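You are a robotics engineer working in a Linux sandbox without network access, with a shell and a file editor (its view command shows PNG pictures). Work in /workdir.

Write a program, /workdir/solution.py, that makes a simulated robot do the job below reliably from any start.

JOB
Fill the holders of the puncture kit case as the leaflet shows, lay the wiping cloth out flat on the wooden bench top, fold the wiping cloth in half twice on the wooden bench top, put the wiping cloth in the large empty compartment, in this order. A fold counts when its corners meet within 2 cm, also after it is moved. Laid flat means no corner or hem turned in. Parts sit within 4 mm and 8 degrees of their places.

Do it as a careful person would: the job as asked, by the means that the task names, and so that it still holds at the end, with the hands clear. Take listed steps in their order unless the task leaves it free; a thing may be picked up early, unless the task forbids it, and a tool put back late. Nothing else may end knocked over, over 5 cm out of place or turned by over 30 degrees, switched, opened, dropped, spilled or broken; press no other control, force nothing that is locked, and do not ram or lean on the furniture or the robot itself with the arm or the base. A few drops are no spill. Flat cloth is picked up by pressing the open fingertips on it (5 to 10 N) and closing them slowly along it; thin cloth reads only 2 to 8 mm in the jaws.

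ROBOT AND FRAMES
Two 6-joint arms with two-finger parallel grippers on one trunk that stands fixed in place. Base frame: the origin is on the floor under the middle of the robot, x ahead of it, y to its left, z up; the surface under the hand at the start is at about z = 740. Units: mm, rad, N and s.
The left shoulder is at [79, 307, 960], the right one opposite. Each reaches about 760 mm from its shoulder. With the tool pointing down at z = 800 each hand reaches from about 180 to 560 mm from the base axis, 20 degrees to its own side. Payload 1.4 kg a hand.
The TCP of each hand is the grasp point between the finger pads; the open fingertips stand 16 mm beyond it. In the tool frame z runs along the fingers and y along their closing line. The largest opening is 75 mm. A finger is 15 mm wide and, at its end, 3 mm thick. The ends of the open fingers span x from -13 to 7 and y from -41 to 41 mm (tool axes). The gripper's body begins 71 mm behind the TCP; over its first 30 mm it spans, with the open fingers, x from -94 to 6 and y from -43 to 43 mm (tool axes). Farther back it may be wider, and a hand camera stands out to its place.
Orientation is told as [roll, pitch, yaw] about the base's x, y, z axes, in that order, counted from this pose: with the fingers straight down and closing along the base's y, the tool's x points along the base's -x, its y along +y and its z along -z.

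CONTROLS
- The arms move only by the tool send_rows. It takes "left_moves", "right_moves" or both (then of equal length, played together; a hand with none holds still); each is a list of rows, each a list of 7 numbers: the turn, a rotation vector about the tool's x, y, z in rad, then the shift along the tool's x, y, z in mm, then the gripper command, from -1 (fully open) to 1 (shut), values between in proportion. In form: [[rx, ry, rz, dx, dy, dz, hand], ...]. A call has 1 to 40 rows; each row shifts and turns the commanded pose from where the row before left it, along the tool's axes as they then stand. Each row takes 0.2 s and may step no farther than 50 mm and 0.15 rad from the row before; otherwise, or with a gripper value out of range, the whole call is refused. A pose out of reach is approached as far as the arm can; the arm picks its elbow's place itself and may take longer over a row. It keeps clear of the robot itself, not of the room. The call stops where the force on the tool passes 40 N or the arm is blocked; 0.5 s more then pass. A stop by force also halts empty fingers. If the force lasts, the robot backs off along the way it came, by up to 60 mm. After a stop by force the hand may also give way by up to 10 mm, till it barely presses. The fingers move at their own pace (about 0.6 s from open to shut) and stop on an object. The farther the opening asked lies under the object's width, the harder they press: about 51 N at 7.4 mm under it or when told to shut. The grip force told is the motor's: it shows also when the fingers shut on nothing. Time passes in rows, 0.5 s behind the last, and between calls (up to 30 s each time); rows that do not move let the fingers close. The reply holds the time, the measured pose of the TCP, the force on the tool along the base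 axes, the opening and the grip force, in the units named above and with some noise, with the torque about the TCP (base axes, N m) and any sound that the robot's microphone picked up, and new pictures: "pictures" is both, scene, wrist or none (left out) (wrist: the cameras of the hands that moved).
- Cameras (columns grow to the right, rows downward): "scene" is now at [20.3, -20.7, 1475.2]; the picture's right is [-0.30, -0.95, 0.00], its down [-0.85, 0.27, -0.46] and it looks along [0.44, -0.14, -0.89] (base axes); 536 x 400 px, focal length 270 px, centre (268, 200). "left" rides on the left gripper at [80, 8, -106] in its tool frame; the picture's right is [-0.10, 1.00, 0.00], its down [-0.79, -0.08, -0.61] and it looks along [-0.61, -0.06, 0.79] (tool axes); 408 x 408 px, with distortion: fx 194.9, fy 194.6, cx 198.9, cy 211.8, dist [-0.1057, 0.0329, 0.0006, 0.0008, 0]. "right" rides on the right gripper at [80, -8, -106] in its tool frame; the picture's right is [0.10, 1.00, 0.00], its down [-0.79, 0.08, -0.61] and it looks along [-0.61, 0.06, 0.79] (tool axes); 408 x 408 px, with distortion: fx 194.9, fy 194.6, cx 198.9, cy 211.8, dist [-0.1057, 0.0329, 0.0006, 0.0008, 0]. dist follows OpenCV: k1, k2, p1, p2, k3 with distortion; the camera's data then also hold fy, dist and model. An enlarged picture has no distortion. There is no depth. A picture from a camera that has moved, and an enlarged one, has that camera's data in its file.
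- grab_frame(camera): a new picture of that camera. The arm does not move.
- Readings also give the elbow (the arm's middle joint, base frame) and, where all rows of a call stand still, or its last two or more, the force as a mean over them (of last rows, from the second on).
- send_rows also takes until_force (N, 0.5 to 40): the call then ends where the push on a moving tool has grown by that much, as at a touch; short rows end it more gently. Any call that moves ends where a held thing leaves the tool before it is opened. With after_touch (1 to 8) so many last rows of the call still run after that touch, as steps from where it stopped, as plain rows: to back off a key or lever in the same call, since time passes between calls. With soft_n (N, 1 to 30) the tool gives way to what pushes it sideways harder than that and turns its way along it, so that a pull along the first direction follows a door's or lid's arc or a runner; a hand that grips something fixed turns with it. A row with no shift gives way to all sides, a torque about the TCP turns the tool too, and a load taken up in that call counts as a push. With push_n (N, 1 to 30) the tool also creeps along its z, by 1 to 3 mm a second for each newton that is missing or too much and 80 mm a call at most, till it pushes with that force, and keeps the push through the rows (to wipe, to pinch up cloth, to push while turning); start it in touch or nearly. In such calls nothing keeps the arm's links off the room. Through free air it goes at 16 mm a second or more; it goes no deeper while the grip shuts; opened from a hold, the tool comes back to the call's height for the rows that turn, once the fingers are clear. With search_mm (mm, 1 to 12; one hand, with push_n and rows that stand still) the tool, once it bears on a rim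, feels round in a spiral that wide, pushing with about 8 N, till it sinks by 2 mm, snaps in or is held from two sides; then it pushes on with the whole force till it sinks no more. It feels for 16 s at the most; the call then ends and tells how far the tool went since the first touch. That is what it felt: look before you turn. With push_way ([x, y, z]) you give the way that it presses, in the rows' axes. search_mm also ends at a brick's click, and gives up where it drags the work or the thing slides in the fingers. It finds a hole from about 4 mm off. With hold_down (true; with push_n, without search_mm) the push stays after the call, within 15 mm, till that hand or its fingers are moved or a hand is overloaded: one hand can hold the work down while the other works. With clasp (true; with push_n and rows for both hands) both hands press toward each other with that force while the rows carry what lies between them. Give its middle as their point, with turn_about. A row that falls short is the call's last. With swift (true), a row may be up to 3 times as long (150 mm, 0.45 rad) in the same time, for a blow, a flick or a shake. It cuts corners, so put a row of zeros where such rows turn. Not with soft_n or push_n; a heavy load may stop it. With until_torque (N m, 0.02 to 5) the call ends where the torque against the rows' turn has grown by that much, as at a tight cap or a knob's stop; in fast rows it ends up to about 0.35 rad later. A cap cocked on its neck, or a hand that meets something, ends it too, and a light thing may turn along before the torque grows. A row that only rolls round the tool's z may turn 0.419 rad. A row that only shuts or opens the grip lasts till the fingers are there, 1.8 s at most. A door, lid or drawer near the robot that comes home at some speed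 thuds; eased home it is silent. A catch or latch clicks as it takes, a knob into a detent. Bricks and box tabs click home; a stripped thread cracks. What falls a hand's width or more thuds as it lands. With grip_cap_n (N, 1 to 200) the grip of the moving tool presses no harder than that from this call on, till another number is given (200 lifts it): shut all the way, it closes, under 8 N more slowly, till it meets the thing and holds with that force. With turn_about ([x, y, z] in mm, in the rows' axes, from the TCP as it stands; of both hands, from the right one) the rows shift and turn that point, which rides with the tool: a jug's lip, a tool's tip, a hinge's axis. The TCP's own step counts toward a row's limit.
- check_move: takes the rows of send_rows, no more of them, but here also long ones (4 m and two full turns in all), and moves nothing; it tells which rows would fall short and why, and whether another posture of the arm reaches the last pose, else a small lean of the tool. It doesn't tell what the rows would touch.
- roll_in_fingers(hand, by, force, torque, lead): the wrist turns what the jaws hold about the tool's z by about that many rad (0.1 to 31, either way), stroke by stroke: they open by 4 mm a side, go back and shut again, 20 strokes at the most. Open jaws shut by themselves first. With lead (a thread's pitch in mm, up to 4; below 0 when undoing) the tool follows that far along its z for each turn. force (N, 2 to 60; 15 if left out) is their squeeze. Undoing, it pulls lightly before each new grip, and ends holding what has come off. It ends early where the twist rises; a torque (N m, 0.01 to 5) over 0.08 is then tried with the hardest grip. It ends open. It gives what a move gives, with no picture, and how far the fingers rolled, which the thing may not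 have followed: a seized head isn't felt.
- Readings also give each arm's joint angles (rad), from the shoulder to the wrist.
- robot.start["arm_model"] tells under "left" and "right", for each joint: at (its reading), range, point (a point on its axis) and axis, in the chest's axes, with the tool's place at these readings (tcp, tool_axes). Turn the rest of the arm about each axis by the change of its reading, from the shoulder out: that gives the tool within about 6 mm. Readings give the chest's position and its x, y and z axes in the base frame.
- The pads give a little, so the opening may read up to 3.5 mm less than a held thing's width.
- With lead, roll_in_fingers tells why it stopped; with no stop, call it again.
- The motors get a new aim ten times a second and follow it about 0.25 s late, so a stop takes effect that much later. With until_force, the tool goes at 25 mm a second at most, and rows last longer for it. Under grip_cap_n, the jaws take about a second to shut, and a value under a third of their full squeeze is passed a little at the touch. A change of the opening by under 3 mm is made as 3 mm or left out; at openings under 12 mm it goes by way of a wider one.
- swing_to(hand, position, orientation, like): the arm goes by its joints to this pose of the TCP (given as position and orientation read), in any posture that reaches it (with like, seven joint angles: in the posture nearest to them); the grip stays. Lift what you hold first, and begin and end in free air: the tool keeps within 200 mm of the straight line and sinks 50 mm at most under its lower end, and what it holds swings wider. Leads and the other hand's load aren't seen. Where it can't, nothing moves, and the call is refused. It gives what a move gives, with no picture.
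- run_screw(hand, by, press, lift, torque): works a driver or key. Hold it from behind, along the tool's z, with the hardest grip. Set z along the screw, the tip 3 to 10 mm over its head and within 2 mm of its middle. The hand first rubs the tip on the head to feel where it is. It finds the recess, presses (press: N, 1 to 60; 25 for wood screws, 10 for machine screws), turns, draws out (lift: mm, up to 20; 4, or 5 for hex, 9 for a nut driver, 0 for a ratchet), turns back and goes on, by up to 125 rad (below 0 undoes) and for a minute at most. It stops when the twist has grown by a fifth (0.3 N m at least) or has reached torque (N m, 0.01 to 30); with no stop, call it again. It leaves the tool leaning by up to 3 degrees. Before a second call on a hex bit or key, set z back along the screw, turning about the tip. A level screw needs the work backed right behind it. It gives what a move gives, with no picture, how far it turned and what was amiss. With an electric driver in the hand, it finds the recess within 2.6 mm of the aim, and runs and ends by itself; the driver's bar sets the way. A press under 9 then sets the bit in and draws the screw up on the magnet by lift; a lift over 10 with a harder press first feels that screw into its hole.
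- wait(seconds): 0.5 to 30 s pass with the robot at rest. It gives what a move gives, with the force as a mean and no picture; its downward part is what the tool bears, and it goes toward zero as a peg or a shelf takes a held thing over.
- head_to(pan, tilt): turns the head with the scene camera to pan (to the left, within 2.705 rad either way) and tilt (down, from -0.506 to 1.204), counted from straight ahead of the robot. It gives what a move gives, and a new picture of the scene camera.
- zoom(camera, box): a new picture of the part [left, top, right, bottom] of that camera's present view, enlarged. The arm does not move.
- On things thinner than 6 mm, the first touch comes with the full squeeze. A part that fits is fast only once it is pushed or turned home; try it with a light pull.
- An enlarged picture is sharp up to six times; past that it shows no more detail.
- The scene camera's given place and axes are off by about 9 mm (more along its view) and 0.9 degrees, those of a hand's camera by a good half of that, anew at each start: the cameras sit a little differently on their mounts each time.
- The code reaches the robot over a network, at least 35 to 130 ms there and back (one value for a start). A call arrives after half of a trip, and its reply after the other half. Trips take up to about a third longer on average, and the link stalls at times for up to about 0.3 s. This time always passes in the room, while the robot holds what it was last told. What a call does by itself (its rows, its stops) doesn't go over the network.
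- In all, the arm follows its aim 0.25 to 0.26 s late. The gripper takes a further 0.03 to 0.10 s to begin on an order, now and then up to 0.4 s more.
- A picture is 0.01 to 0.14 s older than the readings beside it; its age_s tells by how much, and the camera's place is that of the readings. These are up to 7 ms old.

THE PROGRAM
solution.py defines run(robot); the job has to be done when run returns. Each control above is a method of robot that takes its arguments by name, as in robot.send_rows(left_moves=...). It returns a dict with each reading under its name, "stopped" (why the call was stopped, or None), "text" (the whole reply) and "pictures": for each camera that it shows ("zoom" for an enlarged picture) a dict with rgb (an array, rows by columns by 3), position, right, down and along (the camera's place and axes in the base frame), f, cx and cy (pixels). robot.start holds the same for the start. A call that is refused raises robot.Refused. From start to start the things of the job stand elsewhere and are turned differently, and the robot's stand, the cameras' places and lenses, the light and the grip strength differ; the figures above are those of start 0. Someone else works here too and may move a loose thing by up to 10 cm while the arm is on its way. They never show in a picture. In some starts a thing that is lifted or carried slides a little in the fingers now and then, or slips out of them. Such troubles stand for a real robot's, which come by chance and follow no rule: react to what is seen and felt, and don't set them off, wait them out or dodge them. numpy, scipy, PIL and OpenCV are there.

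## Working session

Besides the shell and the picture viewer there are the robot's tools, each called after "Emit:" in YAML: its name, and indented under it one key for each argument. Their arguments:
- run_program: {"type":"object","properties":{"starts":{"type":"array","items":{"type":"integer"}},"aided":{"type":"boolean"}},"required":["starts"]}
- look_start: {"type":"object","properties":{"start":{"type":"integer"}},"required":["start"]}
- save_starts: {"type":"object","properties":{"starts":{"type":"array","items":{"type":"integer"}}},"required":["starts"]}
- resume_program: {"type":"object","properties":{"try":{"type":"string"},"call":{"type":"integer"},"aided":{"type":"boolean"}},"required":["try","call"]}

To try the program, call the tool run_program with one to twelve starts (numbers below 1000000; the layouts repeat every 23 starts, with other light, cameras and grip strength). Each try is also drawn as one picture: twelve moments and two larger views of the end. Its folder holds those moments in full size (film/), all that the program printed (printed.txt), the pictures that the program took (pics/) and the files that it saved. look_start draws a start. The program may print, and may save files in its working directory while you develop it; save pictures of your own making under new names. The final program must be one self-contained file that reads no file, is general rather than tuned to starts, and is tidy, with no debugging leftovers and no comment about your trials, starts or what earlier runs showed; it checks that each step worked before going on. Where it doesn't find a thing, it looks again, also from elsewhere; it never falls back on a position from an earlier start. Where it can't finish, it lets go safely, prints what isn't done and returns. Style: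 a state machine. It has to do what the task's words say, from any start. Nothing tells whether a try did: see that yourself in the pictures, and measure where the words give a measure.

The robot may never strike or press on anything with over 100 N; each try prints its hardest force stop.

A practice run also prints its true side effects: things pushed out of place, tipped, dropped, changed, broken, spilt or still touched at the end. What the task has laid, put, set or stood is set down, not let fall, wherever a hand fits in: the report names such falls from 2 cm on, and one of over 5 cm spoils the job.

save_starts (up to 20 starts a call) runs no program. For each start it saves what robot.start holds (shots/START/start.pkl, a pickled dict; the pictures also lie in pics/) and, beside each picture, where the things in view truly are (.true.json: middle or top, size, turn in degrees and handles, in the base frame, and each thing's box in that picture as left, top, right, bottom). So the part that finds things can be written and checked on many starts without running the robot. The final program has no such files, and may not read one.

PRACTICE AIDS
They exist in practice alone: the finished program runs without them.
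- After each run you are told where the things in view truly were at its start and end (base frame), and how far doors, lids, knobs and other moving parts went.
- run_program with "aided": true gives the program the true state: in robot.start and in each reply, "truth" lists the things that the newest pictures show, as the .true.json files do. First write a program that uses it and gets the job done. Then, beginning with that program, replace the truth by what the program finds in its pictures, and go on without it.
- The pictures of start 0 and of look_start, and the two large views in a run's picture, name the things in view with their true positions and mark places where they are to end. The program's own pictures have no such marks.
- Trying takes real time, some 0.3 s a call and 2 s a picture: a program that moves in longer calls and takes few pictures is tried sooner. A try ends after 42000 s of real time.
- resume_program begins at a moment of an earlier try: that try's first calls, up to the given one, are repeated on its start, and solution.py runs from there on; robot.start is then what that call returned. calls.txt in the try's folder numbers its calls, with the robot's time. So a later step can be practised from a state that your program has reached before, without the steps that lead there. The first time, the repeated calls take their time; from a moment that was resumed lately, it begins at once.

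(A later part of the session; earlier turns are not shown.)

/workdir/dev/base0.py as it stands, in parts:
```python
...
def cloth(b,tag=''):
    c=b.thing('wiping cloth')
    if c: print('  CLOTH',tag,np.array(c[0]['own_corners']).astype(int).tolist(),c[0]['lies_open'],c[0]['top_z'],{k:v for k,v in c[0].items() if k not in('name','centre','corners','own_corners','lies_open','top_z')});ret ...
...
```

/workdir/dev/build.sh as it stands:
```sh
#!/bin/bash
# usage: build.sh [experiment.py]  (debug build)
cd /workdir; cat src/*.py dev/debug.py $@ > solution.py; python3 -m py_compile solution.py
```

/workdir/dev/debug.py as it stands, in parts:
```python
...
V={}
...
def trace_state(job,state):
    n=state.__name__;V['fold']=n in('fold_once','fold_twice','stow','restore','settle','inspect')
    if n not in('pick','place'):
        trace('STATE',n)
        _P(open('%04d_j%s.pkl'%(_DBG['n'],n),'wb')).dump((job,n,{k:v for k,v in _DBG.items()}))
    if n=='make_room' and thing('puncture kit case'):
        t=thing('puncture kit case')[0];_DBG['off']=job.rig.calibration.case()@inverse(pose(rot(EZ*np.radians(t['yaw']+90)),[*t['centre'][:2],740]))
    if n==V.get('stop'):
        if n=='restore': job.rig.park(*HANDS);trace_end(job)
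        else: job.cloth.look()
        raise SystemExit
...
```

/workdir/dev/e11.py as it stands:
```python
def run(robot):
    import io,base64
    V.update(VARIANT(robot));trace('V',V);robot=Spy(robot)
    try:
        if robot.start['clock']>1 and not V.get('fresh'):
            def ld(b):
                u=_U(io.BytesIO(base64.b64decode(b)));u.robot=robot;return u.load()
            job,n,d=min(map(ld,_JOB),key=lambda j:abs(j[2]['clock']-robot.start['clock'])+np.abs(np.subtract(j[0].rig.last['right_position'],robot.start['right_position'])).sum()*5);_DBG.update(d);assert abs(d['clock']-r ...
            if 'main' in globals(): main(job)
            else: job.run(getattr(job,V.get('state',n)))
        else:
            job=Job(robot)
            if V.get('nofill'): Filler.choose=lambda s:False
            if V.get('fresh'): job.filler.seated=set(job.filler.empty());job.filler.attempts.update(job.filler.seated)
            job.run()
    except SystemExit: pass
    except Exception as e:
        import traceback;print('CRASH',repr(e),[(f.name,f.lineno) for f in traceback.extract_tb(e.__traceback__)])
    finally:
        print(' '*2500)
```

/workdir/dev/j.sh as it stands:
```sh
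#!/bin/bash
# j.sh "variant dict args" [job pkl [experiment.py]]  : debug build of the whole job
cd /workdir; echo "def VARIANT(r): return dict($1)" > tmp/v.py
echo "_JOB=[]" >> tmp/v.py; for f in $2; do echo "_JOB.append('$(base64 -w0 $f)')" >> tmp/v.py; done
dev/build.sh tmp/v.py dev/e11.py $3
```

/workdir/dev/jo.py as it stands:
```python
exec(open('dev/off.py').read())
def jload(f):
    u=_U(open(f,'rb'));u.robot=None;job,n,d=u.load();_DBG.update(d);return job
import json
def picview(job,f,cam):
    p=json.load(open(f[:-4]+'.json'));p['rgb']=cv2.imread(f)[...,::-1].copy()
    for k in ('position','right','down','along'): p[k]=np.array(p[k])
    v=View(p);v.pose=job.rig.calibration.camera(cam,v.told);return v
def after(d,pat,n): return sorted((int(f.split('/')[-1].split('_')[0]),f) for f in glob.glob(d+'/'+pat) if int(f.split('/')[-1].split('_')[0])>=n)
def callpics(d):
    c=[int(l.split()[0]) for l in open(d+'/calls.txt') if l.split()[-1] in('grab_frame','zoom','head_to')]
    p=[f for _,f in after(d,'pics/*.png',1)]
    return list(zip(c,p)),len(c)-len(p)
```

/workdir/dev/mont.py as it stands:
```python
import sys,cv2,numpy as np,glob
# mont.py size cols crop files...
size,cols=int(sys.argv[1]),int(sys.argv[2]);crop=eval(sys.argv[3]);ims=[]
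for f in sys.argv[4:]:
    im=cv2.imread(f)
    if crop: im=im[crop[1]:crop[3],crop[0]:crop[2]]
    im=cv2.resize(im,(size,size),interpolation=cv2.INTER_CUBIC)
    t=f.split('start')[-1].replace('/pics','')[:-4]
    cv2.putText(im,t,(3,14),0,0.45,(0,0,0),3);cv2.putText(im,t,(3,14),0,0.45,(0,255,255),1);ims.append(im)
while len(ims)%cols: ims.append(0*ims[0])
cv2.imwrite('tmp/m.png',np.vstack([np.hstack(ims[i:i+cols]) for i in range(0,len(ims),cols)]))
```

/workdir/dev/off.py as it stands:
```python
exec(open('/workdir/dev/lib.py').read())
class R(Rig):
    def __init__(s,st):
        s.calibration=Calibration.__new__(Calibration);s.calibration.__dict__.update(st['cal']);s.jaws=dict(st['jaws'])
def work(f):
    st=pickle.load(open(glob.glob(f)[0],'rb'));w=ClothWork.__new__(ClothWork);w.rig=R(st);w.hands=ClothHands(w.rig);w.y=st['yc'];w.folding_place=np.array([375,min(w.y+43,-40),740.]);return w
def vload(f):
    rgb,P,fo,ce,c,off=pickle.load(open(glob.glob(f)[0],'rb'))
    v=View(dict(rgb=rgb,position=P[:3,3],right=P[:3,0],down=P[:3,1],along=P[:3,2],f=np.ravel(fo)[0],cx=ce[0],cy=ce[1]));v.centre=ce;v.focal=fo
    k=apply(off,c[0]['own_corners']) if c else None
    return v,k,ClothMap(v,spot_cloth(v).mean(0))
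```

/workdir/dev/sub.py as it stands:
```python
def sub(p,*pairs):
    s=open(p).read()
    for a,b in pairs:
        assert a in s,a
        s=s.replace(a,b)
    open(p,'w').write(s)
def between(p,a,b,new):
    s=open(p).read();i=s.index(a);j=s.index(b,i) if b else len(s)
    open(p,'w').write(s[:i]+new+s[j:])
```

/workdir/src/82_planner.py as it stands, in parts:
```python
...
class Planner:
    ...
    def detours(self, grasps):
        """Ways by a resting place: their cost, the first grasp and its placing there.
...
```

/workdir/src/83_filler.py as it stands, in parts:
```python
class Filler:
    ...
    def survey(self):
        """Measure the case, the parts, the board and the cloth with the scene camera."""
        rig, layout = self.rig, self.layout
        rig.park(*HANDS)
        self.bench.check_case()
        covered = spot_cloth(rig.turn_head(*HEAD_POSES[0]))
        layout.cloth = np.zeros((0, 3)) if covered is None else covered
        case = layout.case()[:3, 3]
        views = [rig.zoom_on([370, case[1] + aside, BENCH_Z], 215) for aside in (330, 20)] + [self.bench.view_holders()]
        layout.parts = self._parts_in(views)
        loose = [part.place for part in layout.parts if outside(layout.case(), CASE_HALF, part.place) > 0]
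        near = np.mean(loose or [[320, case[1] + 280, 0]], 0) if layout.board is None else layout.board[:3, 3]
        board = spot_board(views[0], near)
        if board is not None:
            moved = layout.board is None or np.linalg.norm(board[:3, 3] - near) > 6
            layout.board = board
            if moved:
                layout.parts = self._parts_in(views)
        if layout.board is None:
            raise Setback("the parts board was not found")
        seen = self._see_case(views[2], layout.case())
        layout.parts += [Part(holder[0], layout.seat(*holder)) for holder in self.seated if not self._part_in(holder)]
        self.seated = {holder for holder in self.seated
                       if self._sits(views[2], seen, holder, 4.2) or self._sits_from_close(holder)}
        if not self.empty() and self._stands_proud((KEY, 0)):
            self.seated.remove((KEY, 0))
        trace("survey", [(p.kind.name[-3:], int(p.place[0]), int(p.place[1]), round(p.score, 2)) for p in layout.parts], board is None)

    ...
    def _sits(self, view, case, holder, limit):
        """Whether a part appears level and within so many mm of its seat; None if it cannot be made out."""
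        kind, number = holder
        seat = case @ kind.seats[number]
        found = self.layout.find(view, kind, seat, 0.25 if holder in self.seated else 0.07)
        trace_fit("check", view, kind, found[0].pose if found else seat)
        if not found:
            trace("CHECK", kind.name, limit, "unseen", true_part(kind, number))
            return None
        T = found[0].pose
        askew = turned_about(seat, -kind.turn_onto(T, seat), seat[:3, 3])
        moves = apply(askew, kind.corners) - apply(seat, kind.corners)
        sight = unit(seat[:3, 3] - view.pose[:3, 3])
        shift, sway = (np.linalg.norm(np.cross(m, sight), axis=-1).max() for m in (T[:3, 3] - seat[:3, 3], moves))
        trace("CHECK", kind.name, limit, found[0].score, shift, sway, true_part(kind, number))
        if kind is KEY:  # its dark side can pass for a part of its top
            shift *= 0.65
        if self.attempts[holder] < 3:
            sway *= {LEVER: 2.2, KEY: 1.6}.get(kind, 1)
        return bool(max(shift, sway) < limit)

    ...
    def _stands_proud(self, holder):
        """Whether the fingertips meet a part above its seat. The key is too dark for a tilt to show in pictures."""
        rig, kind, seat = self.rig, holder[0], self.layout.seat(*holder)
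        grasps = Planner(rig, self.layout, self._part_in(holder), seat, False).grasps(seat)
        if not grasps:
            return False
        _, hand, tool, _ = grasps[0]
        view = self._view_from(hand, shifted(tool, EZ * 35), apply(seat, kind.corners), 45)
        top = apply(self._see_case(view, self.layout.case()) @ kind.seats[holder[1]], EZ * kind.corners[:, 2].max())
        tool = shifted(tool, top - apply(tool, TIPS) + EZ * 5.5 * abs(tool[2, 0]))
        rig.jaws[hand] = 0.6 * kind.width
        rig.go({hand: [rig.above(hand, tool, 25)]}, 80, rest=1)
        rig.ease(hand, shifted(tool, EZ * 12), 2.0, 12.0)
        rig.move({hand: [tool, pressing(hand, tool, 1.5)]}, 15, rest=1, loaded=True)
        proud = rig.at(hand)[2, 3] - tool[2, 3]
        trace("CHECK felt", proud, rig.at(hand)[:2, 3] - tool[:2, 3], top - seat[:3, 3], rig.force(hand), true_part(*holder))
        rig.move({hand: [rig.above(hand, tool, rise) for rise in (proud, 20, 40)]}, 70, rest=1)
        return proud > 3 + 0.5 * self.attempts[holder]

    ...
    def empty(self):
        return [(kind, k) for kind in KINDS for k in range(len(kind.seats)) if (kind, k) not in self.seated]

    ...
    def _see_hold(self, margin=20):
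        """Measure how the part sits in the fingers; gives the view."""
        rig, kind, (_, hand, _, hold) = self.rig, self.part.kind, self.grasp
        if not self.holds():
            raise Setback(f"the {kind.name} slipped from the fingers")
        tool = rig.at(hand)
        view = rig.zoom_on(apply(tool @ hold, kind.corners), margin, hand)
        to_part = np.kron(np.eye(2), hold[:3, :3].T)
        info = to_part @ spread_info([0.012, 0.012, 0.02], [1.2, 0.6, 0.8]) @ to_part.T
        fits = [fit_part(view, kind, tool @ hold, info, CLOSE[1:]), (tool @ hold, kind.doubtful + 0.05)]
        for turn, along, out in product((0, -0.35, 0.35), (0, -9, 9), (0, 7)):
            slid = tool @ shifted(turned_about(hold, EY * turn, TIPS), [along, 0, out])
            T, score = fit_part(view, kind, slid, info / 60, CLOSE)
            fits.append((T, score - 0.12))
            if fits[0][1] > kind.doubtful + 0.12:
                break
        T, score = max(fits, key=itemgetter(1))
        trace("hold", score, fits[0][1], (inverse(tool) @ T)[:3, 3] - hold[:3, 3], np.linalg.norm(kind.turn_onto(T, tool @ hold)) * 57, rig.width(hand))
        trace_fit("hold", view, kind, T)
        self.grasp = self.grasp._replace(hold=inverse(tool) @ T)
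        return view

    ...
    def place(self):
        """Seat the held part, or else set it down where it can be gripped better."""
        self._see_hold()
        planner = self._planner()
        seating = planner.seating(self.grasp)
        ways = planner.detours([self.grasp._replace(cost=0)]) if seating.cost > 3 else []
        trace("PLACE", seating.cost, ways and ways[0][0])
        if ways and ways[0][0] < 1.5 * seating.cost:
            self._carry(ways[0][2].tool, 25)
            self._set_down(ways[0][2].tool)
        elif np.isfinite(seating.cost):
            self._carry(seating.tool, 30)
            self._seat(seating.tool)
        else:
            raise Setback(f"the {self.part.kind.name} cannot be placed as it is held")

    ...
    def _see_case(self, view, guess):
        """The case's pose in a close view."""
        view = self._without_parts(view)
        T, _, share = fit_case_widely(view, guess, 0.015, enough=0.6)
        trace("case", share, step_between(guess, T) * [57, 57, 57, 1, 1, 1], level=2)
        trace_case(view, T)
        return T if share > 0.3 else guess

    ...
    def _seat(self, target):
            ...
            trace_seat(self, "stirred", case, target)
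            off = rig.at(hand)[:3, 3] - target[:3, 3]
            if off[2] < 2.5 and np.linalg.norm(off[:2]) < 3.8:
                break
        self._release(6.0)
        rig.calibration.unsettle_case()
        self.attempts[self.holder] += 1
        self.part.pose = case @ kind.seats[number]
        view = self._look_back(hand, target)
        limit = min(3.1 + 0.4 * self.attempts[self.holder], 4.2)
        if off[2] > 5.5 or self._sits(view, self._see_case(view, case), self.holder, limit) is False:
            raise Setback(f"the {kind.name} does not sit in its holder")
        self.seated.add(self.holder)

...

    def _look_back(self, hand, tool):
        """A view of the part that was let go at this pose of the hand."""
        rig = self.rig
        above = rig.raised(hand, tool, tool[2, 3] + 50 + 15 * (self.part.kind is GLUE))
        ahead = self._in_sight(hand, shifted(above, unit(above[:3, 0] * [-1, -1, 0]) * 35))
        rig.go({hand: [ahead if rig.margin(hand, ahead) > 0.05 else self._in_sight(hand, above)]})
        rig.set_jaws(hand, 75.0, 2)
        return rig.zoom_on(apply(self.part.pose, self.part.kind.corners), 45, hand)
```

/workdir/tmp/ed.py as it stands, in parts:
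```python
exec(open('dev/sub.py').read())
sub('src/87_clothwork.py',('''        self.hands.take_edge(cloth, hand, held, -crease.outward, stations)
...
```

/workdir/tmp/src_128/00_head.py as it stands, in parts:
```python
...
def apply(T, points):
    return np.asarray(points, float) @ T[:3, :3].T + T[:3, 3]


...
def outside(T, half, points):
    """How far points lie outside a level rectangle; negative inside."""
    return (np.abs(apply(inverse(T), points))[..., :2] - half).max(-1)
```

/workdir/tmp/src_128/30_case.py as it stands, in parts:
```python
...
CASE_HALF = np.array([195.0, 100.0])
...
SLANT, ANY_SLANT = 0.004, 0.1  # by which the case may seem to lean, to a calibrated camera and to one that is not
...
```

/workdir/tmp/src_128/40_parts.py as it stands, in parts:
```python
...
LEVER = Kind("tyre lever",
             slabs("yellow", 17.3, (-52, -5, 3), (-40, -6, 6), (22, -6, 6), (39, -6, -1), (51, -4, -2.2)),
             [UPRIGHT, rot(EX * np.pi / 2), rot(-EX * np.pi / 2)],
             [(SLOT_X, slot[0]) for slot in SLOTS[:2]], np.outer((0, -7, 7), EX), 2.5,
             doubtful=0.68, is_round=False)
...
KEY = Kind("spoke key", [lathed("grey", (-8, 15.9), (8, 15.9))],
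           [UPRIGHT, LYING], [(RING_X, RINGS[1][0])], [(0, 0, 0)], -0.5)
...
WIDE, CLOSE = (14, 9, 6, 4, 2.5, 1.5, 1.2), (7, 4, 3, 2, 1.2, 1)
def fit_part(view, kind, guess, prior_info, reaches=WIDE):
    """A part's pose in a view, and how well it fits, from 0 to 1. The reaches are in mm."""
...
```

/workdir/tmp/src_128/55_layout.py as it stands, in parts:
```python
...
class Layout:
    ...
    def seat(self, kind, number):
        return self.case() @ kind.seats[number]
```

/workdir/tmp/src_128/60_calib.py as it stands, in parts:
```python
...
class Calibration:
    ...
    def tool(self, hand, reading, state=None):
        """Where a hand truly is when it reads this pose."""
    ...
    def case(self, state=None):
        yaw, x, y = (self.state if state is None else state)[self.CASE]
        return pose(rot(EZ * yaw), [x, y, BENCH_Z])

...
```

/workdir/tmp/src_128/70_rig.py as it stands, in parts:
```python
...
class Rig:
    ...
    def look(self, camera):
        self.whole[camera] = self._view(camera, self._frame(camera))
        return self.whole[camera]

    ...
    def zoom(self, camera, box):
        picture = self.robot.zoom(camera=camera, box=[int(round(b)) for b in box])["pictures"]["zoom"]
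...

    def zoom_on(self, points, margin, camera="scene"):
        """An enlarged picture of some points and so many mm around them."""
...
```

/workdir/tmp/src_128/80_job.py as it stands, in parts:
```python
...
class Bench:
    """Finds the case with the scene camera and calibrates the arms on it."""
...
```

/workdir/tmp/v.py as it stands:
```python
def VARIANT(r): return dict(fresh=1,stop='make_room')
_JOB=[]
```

```bash
cd /workdir && grep "sight right" runs/133_start173/printed.txt | head -7 | cut -c1-60; python3 - <<'E'
exec(open('dev/sub.py').read())
sub('dev/e11.py',("            job.run()\n","""            if V.get('fresh'):
                sc=Bench.sight_case
                def masked(s,cam,view,turn=0.02,least=0.26,slant=SLANT): return sc(s,cam,view,turn,min(least,0.33),slant)
                Bench.sight_case=masked
            job.run()
"""))
E
dev/j.sh "fresh=1,stop='make_room'"
```

```text
[24 665s] sight right 0.37 0.74 [ 1.96 -0.29 -2.78 -4.35  2.
[26 668s] sight right 0.39 0.74 [  1.12  -0.06  -3.01  -1.83
[28 670s] sight right 0.47 0.74 [ 1.86 -0.21 -2.44  0.49 -9.
[30 674s] sight right 0.36 0.74 [ 2.52 -0.53 -2.26 -0.82 -7.
[32 677s] sight right 0.44 0.74 [ 0.81  0.49 -2.95 -8.63  2.
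[34 679s] sight right 0.45 0.74 [ 3.72 -0.5  -2.37 -3.07  6.
[36 682s] sight right 0.48 0.74 [ 3.75 -1.04 -2.41  6.98  7.
```

Emit:
resume_program:
  try: "128_start173"
  call: 425
  aided: true

```text
start 173: the program ran to its end; ended at 1117 s after 306 calls; force stops 1, the hardest at 40 N; side effects: none; picture: runs/134_start173/film.png
truly, at the start (base frame, mm): puncture kit case middle [449.0, -153.0, 751.0], turned -73.0 degrees; tyre lever middle [380.0, 193.0, 755.0], turned -90.0 degrees; tyre lever middle [380.0, 103.0, 755.0], turned -90.0 degrees; gas cartridge middle [380.0, 147.0, 760.0], turned -90.0 degrees; gas cartridge middle [380.0, 57.0, 760.0], turned -90.0 degrees; patch tin middle [250.0, 64.0, 760.0], turned -90.0 degrees; spoke key middle [250.0, 134.0, 757.0], turned -90.0 degrees; glue bottle middle [257.0, 246.0, 753.0], turned 180.0 degrees; wiping cloth middle [610.0, 206.0, 755.0], its own corners [[632.0, 230.0, 741.0], [674.0, 159.0, 741.0], [527.0, 148.0, 743.0], [554.0, 328.0, 741.0]], 30% lying open; large empty compartment top [541.0, -125.0, 744.0], turned -73.0 degrees; torch middle [439.0, 694.0, 970.0], turned 1.0 degrees; puncture parts board middle [320.0, 125.0, 746.0], turned -90.0 degrees
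truly, at the end (base frame, mm): puncture kit case middle [449.0, -154.0, 751.0], turned -73.0 degrees; tyre lever middle [366.0, -105.0, 750.0], turned -73.0 degrees; tyre lever middle [378.0, -152.0, 750.0], turned -72.0 degrees; gas cartridge middle [392.0, -195.0, 755.0], turned -73.0 degrees; gas cartridge middle [406.0, -239.0, 755.0], turned -73.0 degrees; patch tin middle [279.0, -142.0, 755.0], turned -125.0 degrees; spoke key middle [300.0, -209.0, 752.0], turned -91.0 degrees; glue bottle middle [318.0, -265.0, 770.0], turned -150.0 degrees; wiping cloth middle [610.0, 206.0, 755.0], its own corners [[632.0, 230.0, 741.0], [674.0, 159.0, 741.0], [527.0, 148.0, 743.0], [554.0, 328.0, 741.0]], 30% lying open; wooden bench top top [590.0, -300.0, 740.0], turned -90.0 degrees; large empty compartment top [541.0, -126.0, 744.0], turned -73.0 degrees; puncture parts board middle [320.0, 125.0, 746.0], turned -90.0 degrees
```

```bash
cd /workdir && grep -v "sight\|mount\|~" runs/134_start173/printed.txt | cut -c1-170 | grep -v "CHECK tyre\|CHECK gas\|CHECK patch" | head -30
```

```text
[0 0s] V {'fresh': 1, 'stop': 'make_room'}
[3 0s] STATE find_case
[6 637s] find_case [0.5926966292134831, 0.12777777777777777] 0.59
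[7 637s] STATE calibrate
[37 686s] STATE survey
[43 687s] CHECK glue bottle 4.2 0.74 1.22 0.33 ([0, 0, 0], 0, -77)
[43 687s] CHECK spoke key 4.2 0.72 4.72 1.33 ([-2, 1, 6], 25, -81)
[48 711s] CHECK felt 5.75 [1.08 1.73] [-1.74  0.12 10.26] [ 0.  -0.5  5.2] ([-1, 0, 6], 25, -81)
[49 713s] survey [('ver', 371, -146, 0.98), ('ver', 359, -99, 0.98), ('dge', 397, -233, 0.67), ('dge', 384, -190, 0.66), ('tin', 272, -135, 0.9), ('key', 290, -199, 0.62)
[51 715s] look spoke key 0.64 [ 2.22 -5.32  0.9 ] [ 0.14  0.35 -0.  ] 0.42
[53 718s] look spoke key 0.55 [-2.96  2.88  0.63] [-0.06 -0.13 -0.  ] 0.28
[53 718s] GRASP spoke key right 1.0 yaw -0.12 tilt 0.1 sway -0.07
[60 728s] gripped 31.4 31.8 [-0.6   0.47 -0.82]
[62 728s] hold 0.57 0.57 [-1.93 -0.02 -0.47] 0.14 31.4
[62 728s] PLACE 0.41 []
[66 734s] hold 0.56 0.51 [-3.15  0.23  5.94] 0.2 31.4
[71 740s] SEAT spoke key 2 [ 2.85  0.53 -3.21]
[72 749s] SEARCHED [ 0.07 -0.24 -3.34]
[78 755s] CHECK spoke key 3.9 0.53 0.78 0.57 ([-2, 1, 7], 30, -53)
[78 755s] STATE survey
[85 759s] CHECK glue bottle 4.2 0.73 1.21 0.36 ([0, 0, 0], 0, -77)
[85 759s] CHECK spoke key 4.2 0.67 3.44 1.2 ([-2, 1, 7], 30, -53)
[90 780s] CHECK felt 4.33 [4.6  2.67] [-0.6   0.48 10.1 ] [-0.4  0.1  2.7] ([-2, 1, 7], 29, -52)
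[91 781s] survey [('ver', 371, -145, 0.98), ('ver', 360, -99, 0.97), ('dge', 397, -233, 0.66), ('dge', 384, -189, 0.65), ('tin', 272, -134, 0.9), ('key', 290, -199, 0.66)
[93 784s] look spoke key 0.7 [ 1.62 -4.59  2.5 ] [ 0.01  0.25 -0.  ] 0.29
[93 784s] GRASP spoke key right 1.01 yaw 0.2 tilt 0.1 sway -0.07
[104 798s] gripped 30.7 31.8 [ 0.17 -0.19  0.33]
[106 798s] hold 0.5 0.46 [ 8.85 -0.82 -5.43] 23.09 30.7
[106 798s] PLACE 0.47 []
[110 804s] hold 0.5 0.44 [ 0.  0. -0.] 0.0 30.7
```

```bash
cd /workdir && grep -v "sight\|mount\|~" runs/134_start173/printed.txt | cut -c1-150 | grep -v "CHECK tyre\|CHECK gas\|CHECK patch\|CHECK glue\|survey" | tail -n +24 | head -60;  ls runs/134_start173/pics/*zoom.png | xargs -n1 basename | tr '\n' ' '
```

```text
[110 804s] hold 0.5 0.44 [ 0.  0. -0.] 0.0 30.7
[121 816s] SEAT spoke key 2 [7.22 3.95 4.73]
[122 824s] SEARCHED [11.28  6.81  3.11]
[124 826s] hold 0.5 0.5 [ 0.01  0.01 -0.  ] 0.01 30.7
[135 838s] SEAT spoke key 3 [7.46 3.2  4.48]
[136 846s] SEARCHED [10.24  5.47  3.41]
[142 853s] CHECK spoke key 4.2 0.55 21.8 2.64 ([22, 6, 6], 27, -27)
[142 853s] SETBACK the spoke key does not sit in its holder
Setback in place: the spoke key does not sit in its holder
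[151 873s] look spoke key 0.62 [-1.08 -0.43  0.89] [-0.13  0.16 -0.  ] 0.19
[151 873s] GRASP spoke key right 0.89 yaw 0.32 tilt 0.1 sway 0.05
[159 884s] gripped 31.1 31.8 [ 0.29  0.8  -0.71]
[161 885s] hold 0.53 0.53 [-0.45  0.41 -0.18] 0.1 31.1
[161 885s] PLACE 0.34 []
[165 891s] hold 0.53 0.53 [0.09 0.01 0.02] 0.0 31.1
[176 904s] SEAT spoke key 2 [1.69 0.52 0.67]
[177 912s] SEARCHED [-0.68 -0.74  0.56]
[183 919s] CHECK spoke key 4.2 0.58 1.42 0.14 ([-3, 0, 6], 28, -37)
[190 923s] CHECK spoke key 4.2 0.71 4.65 0.66 ([-3, 0, 6], 28, -37)
[195 943s] CHECK felt 5.03 [2.99 0.31] [-0.63  0.59 10.22] [-0.1  0.7  2.7] ([-3, 0, 6], 27, -37)
[198 953s] look spoke key 0.64 [ 1.11  0.99 -4.18] [-0.25 -1.1  -0.41] 0.47
[200 956s] look spoke key 0.74 [-5.14 -4.59  3.71] [ 0.1  -0.18 -0.01] 0.27
[200 956s] GRASP spoke key right 0.95 yaw 0.36 tilt 0.2 sway 0.07
[210 970s] gripped 30.3 31.8 [-0.45  1.06 -0.08]
[212 971s] hold 0.5 0.49 [0. 0. 0.] 0.0 30.3
[212 971s] PLACE 0.33 []
[216 977s] hold 0.5 0.46 [-0.  0.  0.] 0.0 30.3
[228 990s] SEAT spoke key 2 [-3.89 -2.05  8.15]
[229 998s] SEARCHED [-4.49 -1.06  5.81]
[231 1000s] hold 0.68 0.33 [-4.45  0.05  0.1 ] 18.59 30.3
[244 1015s] NOTE send_rows {'right hand out of reach, approached as far as the arm can': "row 2 (row 2: the arm would meet the robot's body; short by 
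[244 1015s] SEAT spoke key 3 [3.43 0.02 8.49]
[245 1016s] NOTE send_rows stopped in row 4 (right hand): the force on the tool passed its limit at 40 N (the readings are from after the stop); the c
[245 1016s] SEARCHED [ 2.44 -0.39  1.6 ]
[251 1023s] CHECK spoke key 4.2 0.8 3.1 4.15 ([2, 0, 6], 26, -41)
[258 1027s] CHECK spoke key 4.2 0.84 1.54 2.67 ([2, 0, 6], 26, -41)
[264 1048s] CHECK felt 6.02 [0.27 0.23] [-0.79  0.44 10.44] [-1.  -0.1  5.5] ([2, 0, 6], 26, -42)
[267 1052s] look spoke key 0.84 [-0.58  1.9   3.28] [-0.07  0.01 -0.02] 0.32
[267 1052s] GRASP spoke key right 1.01 yaw 0.27 tilt 0.2 sway 0.08
[275 1062s] gripped 30.7 31.8 [-0.59 -0.71 -1.21]
[277 1064s] hold 0.56 0.55 [-2.72  0.68 -0.43] 19.79 30.7
[277 1064s] PLACE 1.35 []
[281 1070s] hold 0.62 0.62 [ 0.12 -0.03  0.04] 0.0 30.7
[286 1076s] SEAT spoke key 2 [ 2.26  1.9  -0.6 ]
[287 1084s] SEARCHED [ 1.96  1.8  -0.71]
[293 1091s] CHECK spoke key 4.2 unseen ([0, 0, 0], 0, -18)
[300 1096s] CHECK spoke key 4.2 0.95 1.47 0.36 ([0, 0, 0], 0, -18)
[305 1115s] CHECK felt 0.32 [-0.08  0.36] [-0.44 -0.22 10.5 ] [-0.7  0.   0.4] ([0, 0, 0], 0, -18)
[306 1117s] STATE make_room
CRASH AttributeError("'NoneType' object has no attribute 'look'") [('run', 3091), ('run', 2790), ('trace_state', 3025)]
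                                                                                                                                                      
479_zoom.png 480_zoom.png 512_zoom.png 515_zoom.png 516_zoom.png 517_zoom.png 519_zoom.png 525_zoom.png 527_zoom.png 537_zoom.png 541_zoom.png 553_zoom.png 555_zoom.png 558_zoom.png 559_zoom.png 560_zoom.png 562_zoom.png 568_zoom.png 581_zoom.png 586_zoom.png 600_zoom.png 619_zoom.png 621_zoom.png 624_zoom.png 625_zoom.png 626_zoom.png 628_zoom.png 638_zoom.png 642_zoom.png 661_zoom.png 663_zoom.png 666_zoom.png 667_zoom.png 668_zoom.png 670_zoom.png 676_zoom.png 678_zoom.png 690_zoom.png 695_zoom.png 710_zoom.png 730_zoom.png 732_zoom.png 735_zoom.png 736_zoom.png 737_zoom.png 739_zoom.png 746_zoom.png 756_zoom.png 760_zoom.png 773_zoom.png 775_zoom.png 778_zoom.png 779_zoom.png 780_zoom.png 782_zoom.png 
```

```bash
cd /workdir && python3 - <<'E'
exec(open('dev/sub.py').read())
sub('src/83_filler.py',
("""        if not self.empty() and self._stands_proud((KEY, 0)):
            self.seated.remove((KEY, 0))
""","""        key = KEY, 0
        if key in self.seated and (self.holder == key or not self.empty()) and self._stands_proud(key):
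            self.seated.remove(key)
"""),
("""        if self.attempts[holder] < 3:
            sway *= {LEVER: 2.2, KEY: 1.6}.get(kind, 1)
""","""        if kind is LEVER and self.attempts[holder] < 3:
            sway *= 2.2
"""),
("return proud > 3 + 0.5 * self.attempts[holder]","return proud > 2.7 + 0.3 * self.attempts[holder]"),
("""        ways = planner.detours([self.grasp._replace(cost=0)]) if""","""        if self.part.kind is KEY and outside(self.layout.case(), CASE_HALF, self.grasp.tool[:3, 3]) < 0:
            seating = seating._replace(cost=seating.cost + 10)  # it may be held askew; on the bench it drops level
        ways = planner.detours([self.grasp._replace(cost=0)]) if"""),
("""        view = self._look_back(hand, target)
        limit = min(3.1 + 0.4 * self.attempts[self.holder], 4.2)
        if off[2] > 5.5 or self._sits(view, self._see_case(view, case), self.holder, limit) is False:
""","""        if off[2] > 5.5 or kind is not KEY and self._looks_amiss(hand, target, case):
"""),
("""    def _look_back(self, hand, tool):
        \"\"\"A view of the part that was let go at this pose of the hand.\"\"\"
""","""    def _looks_amiss(self, hand, tool, case):
        \"\"\"Whether the part that was let go at this pose of the hand is seen to be off its seat.\"\"\"
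"""),
("""        return rig.zoom_on(apply(self.part.pose, self.part.kind.corners), 45, hand)
""","""        view = rig.zoom_on(apply(self.part.pose, self.part.kind.corners), 45, hand)
        limit = min(3.1 + 0.4 * self.attempts[self.holder], 4.2)
        return self._sits(view, self._see_case(view, case), self.holder, limit) is False
"""))
sub('dev/debug.py',("        else: job.cloth.look()","        elif job.cloth: job.cloth.look()"))
E
dev/j.sh "fresh=1,stop='make_room'"
```

```text
(no output)
```

Emit:
resume_program:
  try: "128_start173"
  call: 425
  aided: true

```text
start 173: the program ran to its end; ended at 860 s after 137 calls; force stops 0; side effects: none; picture: runs/135_start173/film.png
truly, at the start (base frame, mm): puncture kit case middle [449.0, -153.0, 751.0], turned -73.0 degrees; tyre lever middle [380.0, 193.0, 755.0], turned -90.0 degrees; tyre lever middle [380.0, 103.0, 755.0], turned -90.0 degrees; gas cartridge middle [380.0, 147.0, 760.0], turned -90.0 degrees; gas cartridge middle [380.0, 57.0, 760.0], turned -90.0 degrees; patch tin middle [250.0, 64.0, 760.0], turned -90.0 degrees; spoke key middle [250.0, 134.0, 757.0], turned -90.0 degrees; glue bottle middle [257.0, 246.0, 753.0], turned 180.0 degrees; wiping cloth middle [610.0, 206.0, 755.0], its own corners [[632.0, 230.0, 741.0], [674.0, 159.0, 741.0], [527.0, 148.0, 743.0], [554.0, 328.0, 741.0]], 30% lying open; large empty compartment top [541.0, -125.0, 744.0], turned -73.0 degrees; torch middle [439.0, 694.0, 970.0], turned 1.0 degrees; puncture parts board middle [320.0, 125.0, 746.0], turned -90.0 degrees
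truly, at the end (base frame, mm): puncture kit case middle [449.0, -153.0, 751.0], turned -73.0 degrees; tyre lever middle [366.0, -105.0, 750.0], turned -73.0 degrees; tyre lever middle [378.0, -151.0, 750.0], turned -72.0 degrees; gas cartridge middle [392.0, -195.0, 755.0], turned -73.0 degrees; gas cartridge middle [405.0, -238.0, 755.0], turned -73.0 degrees; patch tin middle [279.0, -141.0, 755.0], turned -125.0 degrees; spoke key middle [300.0, -207.0, 752.0], turned -74.0 degrees; glue bottle middle [318.0, -264.0, 770.0], turned -150.0 degrees; wiping cloth middle [610.0, 206.0, 755.0], its own corners [[632.0, 230.0, 741.0], [674.0, 159.0, 741.0], [527.0, 148.0, 743.0], [554.0, 328.0, 741.0]], 30% lying open; wooden bench top top [590.0, -300.0, 740.0], turned -90.0 degrees; large empty compartment top [541.0, -125.0, 744.0], turned -73.0 degrees; puncture parts board middle [320.0, 125.0, 746.0], turned -90.0 degrees
```

```bash
cd /workdir && grep -v "sight\|mount\|~" runs/135_start173/printed.txt | cut -c1-130 | grep -v "CHECK tyre\|CHECK gas\|CHECK patch\|CHECK glue\|survey" | tail -n +5 | head -40; cat src/50_cloth.py
```

```text
[43 687s] CHECK spoke key 4.2 0.72 4.72 1.33 ([-2, 1, 6], 25, -81)
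[49 711s] CHECK felt 6.17 [1.6  0.39] [-1.45  0.21 10.  ] [1.9 0.  4.5] ([-1, 0, 6], 23, -82)
[52 715s] look spoke key 0.78 [ 0.76 -1.88  4.46] [-0.43  0.33 -0.02] 0.55
[54 718s] look spoke key 0.7 [-1.41 -4.2  -0.29] [ 0.18 -0.12  0.02] 0.34
[54 718s] GRASP spoke key right 1.03 yaw 0.48 tilt 0.2 sway 0.09
[62 729s] gripped 31.4 31.8 [-1.68  0.46 -0.84]
[64 730s] hold 0.54 0.54 [1.09 0.41 0.26] 0.09 31.4
[64 730s] PLACE 10.37 3.67
[78 761s] look spoke key 0.7 [-0.66 -0.13  0.37] [ 0.  0. -0.] 0.0
[78 761s] GRASP spoke key right 0.88 yaw -0.15 tilt -0.0 sway -0.0
[84 769s] gripped 30.7 31.8 [ 0.04 -0.68  0.43]
[86 770s] hold 0.51 0.51 [-11.07   3.01  10.82] 22.58 30.7
[86 770s] PLACE 0.85 []
[90 779s] hold 0.56 0.43 [ 7.21 -1.68 -4.45] 21.1 30.7
[107 798s] SEAT spoke key 2 [0.7  1.46 2.78]
[108 806s] SEARCHED [4.33 4.13 1.62]
[110 807s] hold 0.68 0.53 [-0.32 -0.56 -1.17] 1.07 30.3
[119 818s] SEAT spoke key 3 [-0.42  1.27  0.84]
[121 828s] SEARCHED [-1.59  2.75 -3.22]
[131 838s] CHECK spoke key 4.2 0.94 1.51 0.2 ([0, 1, 0], 0, -1)
[136 858s] CHECK felt 0.07 [0.44 0.35] [-1.53  0.   10.17] [ 0.1 -0.7  0.2] ([0, 1, 0], 0, -1)
[137 860s] STATE make_room
                                                                                                                                  


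# ----------------------------------------------------------------------------- the cloth

CLOTH_SIDE = 276.0
# The right, far, left and near side after one fold and after two, and how far they may be off.
FOLDED_SIDES = (((134, 278, 141, 268), (17, 19, 14, 26)), ((145, 137, 144, 138), (16, 16, 16, 17)))


def cloth_mask(rgb, seen, pitch, least=0.19):
    """The red cloth with its white stripes and its sheen, in a top view."""
    redness, warmth = hues(rgb)
    red = morph((redness > least + 0.8 * np.maximum(warmth, 0.1)) & seen, cv2.MORPH_OPEN, 1)
    if not red.any():
        return red
    red &= rgb[..., 0] > 0.3 * np.median(rgb[red, 0])
    sheen = (redness > 0.08 + 1.1 * np.abs(warmth)) & (rgb[..., 0] > 0.8 * np.median(rgb[red, 0]))
    glare = (redness > 0.06 + 0.9 * np.abs(warmth)) & (rgb[..., 0] > 240)
    red |= seen & (sheen & morph(red, cv2.MORPH_DILATE, 16 / pitch) | morph(glare, cv2.MORPH_OPEN, 2))
    return ndimage.binary_fill_holes(morph(red, cv2.MORPH_CLOSE, 9 / pitch))


def spot_cloth(view):
    """The points of the bench that the cloth covers in a wide view, or None."""
    pitch = 4.0
    grid = level_grid((500, -100), 720, pitch, BENCH_Z)
    pixels = view.project(grid)
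    seen = view.shows(pixels) & (np.abs(grid[..., 0] - 500) < 400)
    mask = morph(cloth_mask(sample(view.rgb, pixels), seen, pitch, 0.09), cv2.MORPH_CLOSE, 16 / pitch)
    mask = largest(morph(mask, cv2.MORPH_OPEN, 24 / pitch))
    return grid[mask] if mask.sum() * pitch ** 2 > 6000 else None


class Hem:
    """The stretch of the cloth's outline from one corner to another, anticlockwise."""

    def __init__(self, cloth, first, last):
        count = len(cloth.outline)
        self.points = cloth.outline[(first + np.arange((last - first) % count + 1)) % count]
        self.ends = self.points[[0, -1]]
        self.middle = self.ends.mean(0)
        self.length = np.linalg.norm(self.ends[1] - self.ends[0])
        self.along = unit(self.ends[1] - self.ends[0])
        self.outward = np.cross(self.along, EZ)
        self.sag = np.abs((self.points - self.middle) @ self.outward).max()
        self.corners, self.turns, self.cloth = (first, last), cloth.turns[[first, last]], cloth

    @cached_property
    def flaws(self):
        """About zero for a whole, straight hem between sharp corners."""
        return (abs(self.length - CLOTH_SIDE + 4) / 30 + self.sag / 20 + 6 * self.slant
                + np.maximum(1.35 - self.turns, 0).sum() * 1.5)

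    @property
    def slant(self):
        """How far the stripes beside it are from running along or across it, as they do at a true hem."""
        points, grain = self.cloth.grain
        beside = (points - self.middle) @ self.outward > -55
        return abs(np.angle(grain[beside].sum() * np.exp(-4j * heading(self.along)))) / 4

    @property
    def line(self):
        """The straight line through its middle stretch, as (a, b, c) with a x + b y + c = 0."""
        parts = np.array_split(self.points, 8)
        first, last = (at_height(np.concatenate(part).mean(0), 1) for part in (parts[1:4], parts[4:7]))
        return np.cross(first, last)

    def end_for(self, hand):
        """The corner on a hand's side, and how far the hem is askew there."""
        sense = 1 if self.along[1] * SIDE[hand] < 0 else -1
        points = self.points[::sense][:46]
        return points[0], wrap(heading(sense * (points[-1] - points[len(points) // 6])) - heading(self.along))


class ClothMap:
    """The cloth as seen from above, on a grid of millimetres."""

    def __init__(self, view, centre, half=300, z=BENCH_Z + 2):
        self.view = view
        self.grid = level_grid(np.round(centre[:2]), half, 1.0, z)
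        pixels = view.project(self.grid)
        self.seen = view.shows(pixels)
        self.rgb = sample(view.smooth, pixels)
        self.red = cloth_mask(self.rgb, self.seen, 1.0)
        self.mask = largest(self.red)
        self.points = self.grid[self.mask]
        self.area = len(self.points)

    @cached_property
    def outline(self):
        """Points a millimetre apart, anticlockwise."""
        cells = cv2.findContours(self.mask.astype(np.uint8), cv2.RETR_EXTERNAL, cv2.CHAIN_APPROX_NONE)[0][0][:, 0]
        ring = ndimage.gaussian_filter1d(self.grid[cells[:, 1], cells[:, 0]], 1.5, axis=0, mode="wrap")
        run = np.r_[0, np.cumsum(np.linalg.norm(np.diff(ring, axis=0), axis=1))]
        return np.stack([np.interp(np.arange(run[-1]), run, ring[:, k]) for k in range(3)], 1)

    @cached_property
    def turns(self):
        ahead = np.roll(self.outline, -22, axis=0) - self.outline
        return wrap(heading(ahead.T) - heading(np.roll(ahead, 22, axis=0).T))

    @cached_property
    def corners(self):
        """Places along the outline where it turns sharply."""
        highest = ndimage.maximum_filter1d(self.turns, 51, mode="wrap")
        return np.nonzero((self.turns == highest) & (self.turns > 0.5))[0]

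    @cached_property
    def depth(self):
        """How far each cell lies inside the outline; negative outside."""
        return ndimage.distance_transform_edt(self.mask) - ndimage.distance_transform_edt(~self.mask)

    @cached_property
    def grain(self):
        """Points inside the cloth, and the edges of its stripes there as complex numbers of four times their angle."""
        inside = self.depth > 6
        slopes = np.gradient(ndimage.gaussian_filter(self.rgb[..., 1] / (self.rgb[..., 0] + 1), 1.5))
        slope = (slopes[0] + 1j * slopes[1])[inside]
        return self.grid[inside], np.abs(slope) ** 2 * np.exp(4j * np.angle(slope))

    def _at(self, field, points):
        return sample(field.astype(np.float32), (points - self.grid[0, 0])[..., 1::-1])

    def depth_at(self, points):
        return self._at(self.depth, points)

    def halfway(self, point, way):
        """The middle of a line across the flat cloth. The length that it lacks lies in waves, told by their sheen."""
        line = point + np.outer(np.arange(-180, 180), way)
        line = line[self.depth_at(line) > 0]
        redness = self._at(ndimage.gaussian_filter(hues(self.rgb)[0], 2), line)
        waves = ((redness / np.median(redness) - 1) ** 2 + 1e-4) * (self.depth_at(line) > 6)
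        run = np.cumsum(1 + max(CLOTH_SIDE - len(line), 0) * waves / waves.sum())
        return line[np.searchsorted(run, run[-1] / 2)]

    def hold_near(self, point, outward, depth, around=16):
        """The nearest place for a fingertip that has so much cloth ahead of it and some on all sides."""
        near = self.points[np.linalg.norm(self.points - point, axis=1) < depth + around + 32]
        lack = np.maximum(around - self.depth_at(near), 0) + np.maximum(-self.depth_at(near + outward * depth), 0)
        return near[(np.linalg.norm(near - point, axis=1) + 5 * lack).argmin()]

    def hems(self):
        return [Hem(self, first, last) for first in self.corners for last in self.corners if first != last]

    @cached_property
    def sides(self):
        """The four sides of a roughly rectangular outline."""
        yaw = np.radians(cv2.minAreaRect(self.outline[:, :2].astype(np.float32))[2])
        tips = [(self.outline @ (rot(EZ * (yaw + np.pi * (0.25 + k / 2))) @ EX)).argmax() for k in range(5)]
        return [Hem(self, first, last) for first, last in zip(tips, tips[1:])]

    def side_facing(self, direction):
        return max(self.sides, key=lambda side: side.outward @ direction)

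    @property
    def unevenness(self):
        """Under one where the cloth lies flat with no corner or hem turned in."""
        return max((1 - self.area / CLOTH_SIDE ** 2) / 0.045,
                   *((CLOTH_SIDE - side.length) / 18 for side in self.sides),
                   *(side.sag / 9 for side in self.sides),
                   *((1.5 - side.turns[0]) / 0.42 for side in self.sides))

    @cached_property
    def box(self):
        """Where the lines of the sides meet: near right, far right, far left and near left."""
        first = self.sides.index(self.side_facing(-EX))
        lines = [side.line for side in (self.sides * 3)[first:first + 5]]
        return np.array([at_height(point / point[2], self.grid[0, 0, 2]) for point in map(np.cross, lines, lines[1:])])

    @property
    def folds(self):
        """How often it is neatly folded in half, judged by its outline: once, twice, or else 0."""
        lengths = np.linalg.norm(self.box - np.roll(self.box, -1, 0), axis=1)
        once, twice = (np.abs((lengths - size) / leeway).max() for size, leeway in FOLDED_SIDES)
        trace("CLOTH", "sides %d %d %d %d" % tuple(lengths))
        ragged = abs(cv2.contourArea(self.box[:, :2].astype(np.float32)) / self.area - 1) > 0.06
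        return 0 if ragged else 1 if once < 1 else 2 if twice < 1 else 0

    def shift_in(self, view, point, radius):
        """How far a point appears shifted in another view, judged by the outline around it; None if that is gone."""
        local = ClothMap(view, point, radius + 15, self.grid[0, 0, 2])
        edge = (local.red ^ morph(local.red, cv2.MORPH_ERODE, 1)) & ndimage.binary_erosion(local.seen, iterations=6)
        edge = local.grid[edge & (np.linalg.norm(local.grid - point, axis=-1) < radius)]
        if len(edge) < 20:
            return None
        edge = edge[::len(edge) // 200 + 1]
        shifts = level_grid((0, 0), 20, 2.0, 0.0).reshape(-1, 3)
        misses = np.minimum(np.abs(self.depth_at(edge[None] - shifts[:, None]) - 1), 5.0).mean(1)
        fit = np.r_[shifts[(misses + 0.05 * np.linalg.norm(shifts, axis=1)).argmin(), :2], 0, 0]
        modes = np.array(np.broadcast_arrays(EX, EY, np.cross(EZ, edge - point), edge - point))
        prior = np.diag(np.array([5, 5, 0.02, 0.03]) ** -2.0) * len(edge) / 4
        for _ in range(8):
            moved = edge - np.tensordot(fit, modes, 1)
            errors = self.depth_at(moved) - 1
            inward = sum(np.outer(self.depth_at(moved + 6 * e) - self.depth_at(moved - 6 * e), e) / 12
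                         for e in (EX, EY))
            slopes, weights = (modes * inward).sum(-1), 1 / (1 + (errors / 2) ** 2)
            fit += np.linalg.solve(slopes * weights @ slopes.T + prior, slopes * weights @ errors - prior @ fit)
        trace("shift_in", fit * [1, 1, 57, 100], np.median(np.abs(errors)))
        return at_height(fit, 0) if np.median(np.abs(errors)) < 2.5 + 250 / radius else None
```

```bash
cd /workdir && grep -l "key does not sit" runs/11[78]_*/printed.txt runs/128_*/printed.txt; python3 - <<'E'
exec(open('dev/jo.py').read())
d='runs/135_start173';cp=[(int(l.split()[0]),l.split()[1]) for l in open(d+'/calls.txt') if l.split()[-1]=='zoom' and int(l.split()[0])>425]
z=[f for n,f in after(d,'pics/*zoom.png',470)]
print([(t,f.split('/')[-1][:3]) for (c,t),f in zip(cp,z)][8:],len(cp),len(z))
E
ls runs/128_start183/pics/*.png | xargs -n1 basename | sed 's/.png//' | sed -n 75,125p | tr '\n' ' '
```

```text
runs/118_start164/printed.txt
runs/118_start166/printed.txt
runs/118_start167/printed.txt
runs/128_start183/printed.txt
[('718.5', '528'), ('730.1', '539'), ('745.3', '546'), ('747.0', '549'), ('747.2', '550'), ('747.3', '551'), ('761.1', '553'), ('770.5', '561'), ('778.8', '565'), ('807.5', '586'), ('836.0', '603'), ('837.8', '606'), ('837.9', '607'), ('838.0', '608'), ('852.9', '610')] 23 23
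225_left 227_zoom 253_zoom 256_zoom 257_scene 258_scene 259_zoom 260_zoom 261_zoom 263_zoom 276_zoom 278_left 280_zoom 302_zoom 304_zoom 305_scene 306_scene 307_zoom 308_zoom 309_zoom 311_zoom 322_zoom 324_left 326_zoom 343_zoom 345_zoom 346_scene 347_scene 348_zoom 349_zoom 350_zoom 352_zoom 354_zoom 357_zoom 368_zoom 370_left 372_zoom 387_zoom 408_zoom 410_zoom 411_scene 412_scene 413_zoom 414_zoom 415_zoom 417_zoom 429_zoom 432_left 434_zoom 449_zoom 451_zoom 
```

```bash
cd /workdir && a=runs/135_start173/pics; b=runs/128_start183/pics; python3 dev/mont.py 300 5 None $a/553_zoom.png $a/561_zoom.png $a/565_zoom.png $a/586_zoom.png $b/322_zoom.png $b/326_zoom.png $b/343_zoom.png $b/368_zoom.png $b/372_zoom.png $b/408_zoom.png
```

```text
(no output)
```

View /workdir/tmp/m.png

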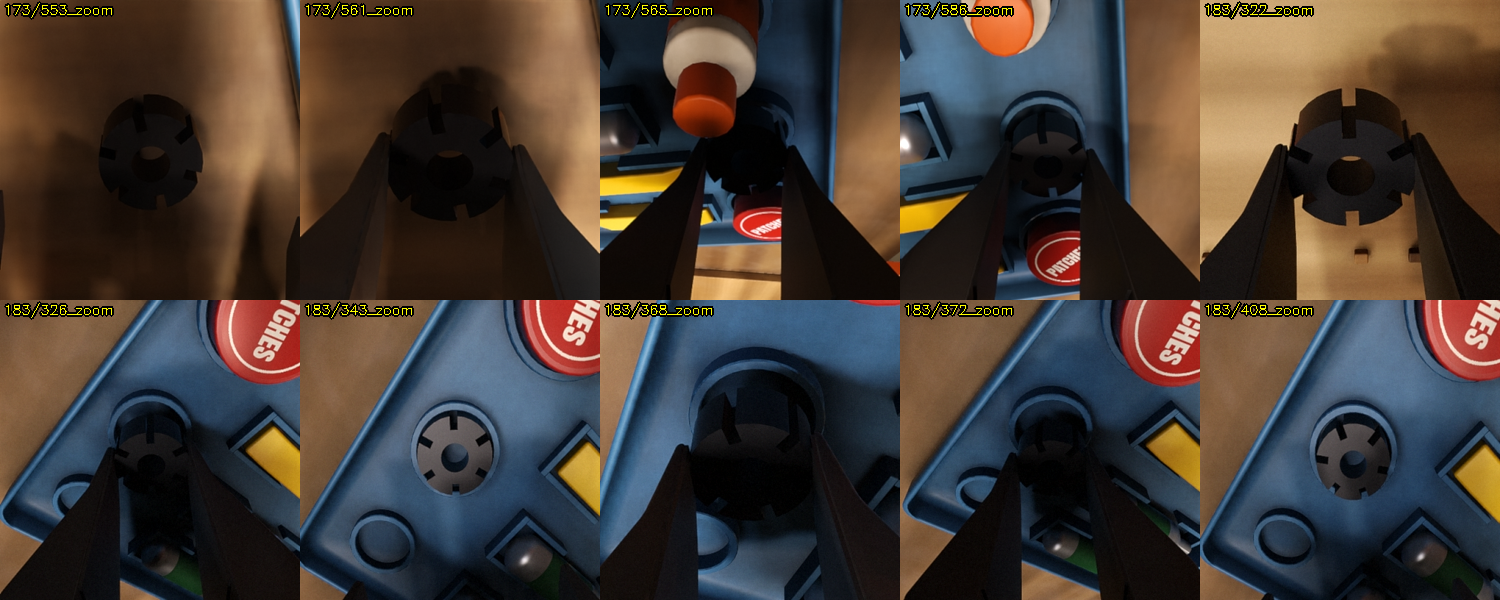

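```bash
cd /workdir && python3 - <<'E'
exec(open('dev/sub.py').read())
sub('src/83_filler.py',
("""        fits = [fit_part(view, kind, tool @ hold, info, CLOSE[1:]), (tool @ hold, kind.doubtful + 0.05)]
""","""        T, score = fit_part(view, kind, tool @ hold, info, CLOSE[1:])
        strayed = np.linalg.norm((T - tool @ hold)[:3, 3]) > 5
        fits = [(T, score - 0.12 * strayed), (tool @ hold, kind.doubtful + 0.05)]
"""))
E
dev/j.sh "pics=1" && python3 dev/lint.py | tail -3
```

```text
pinch unused set() missing {'PRESS'}
persistent_id unused {'s'} missing set()
long 29 trailing []
```

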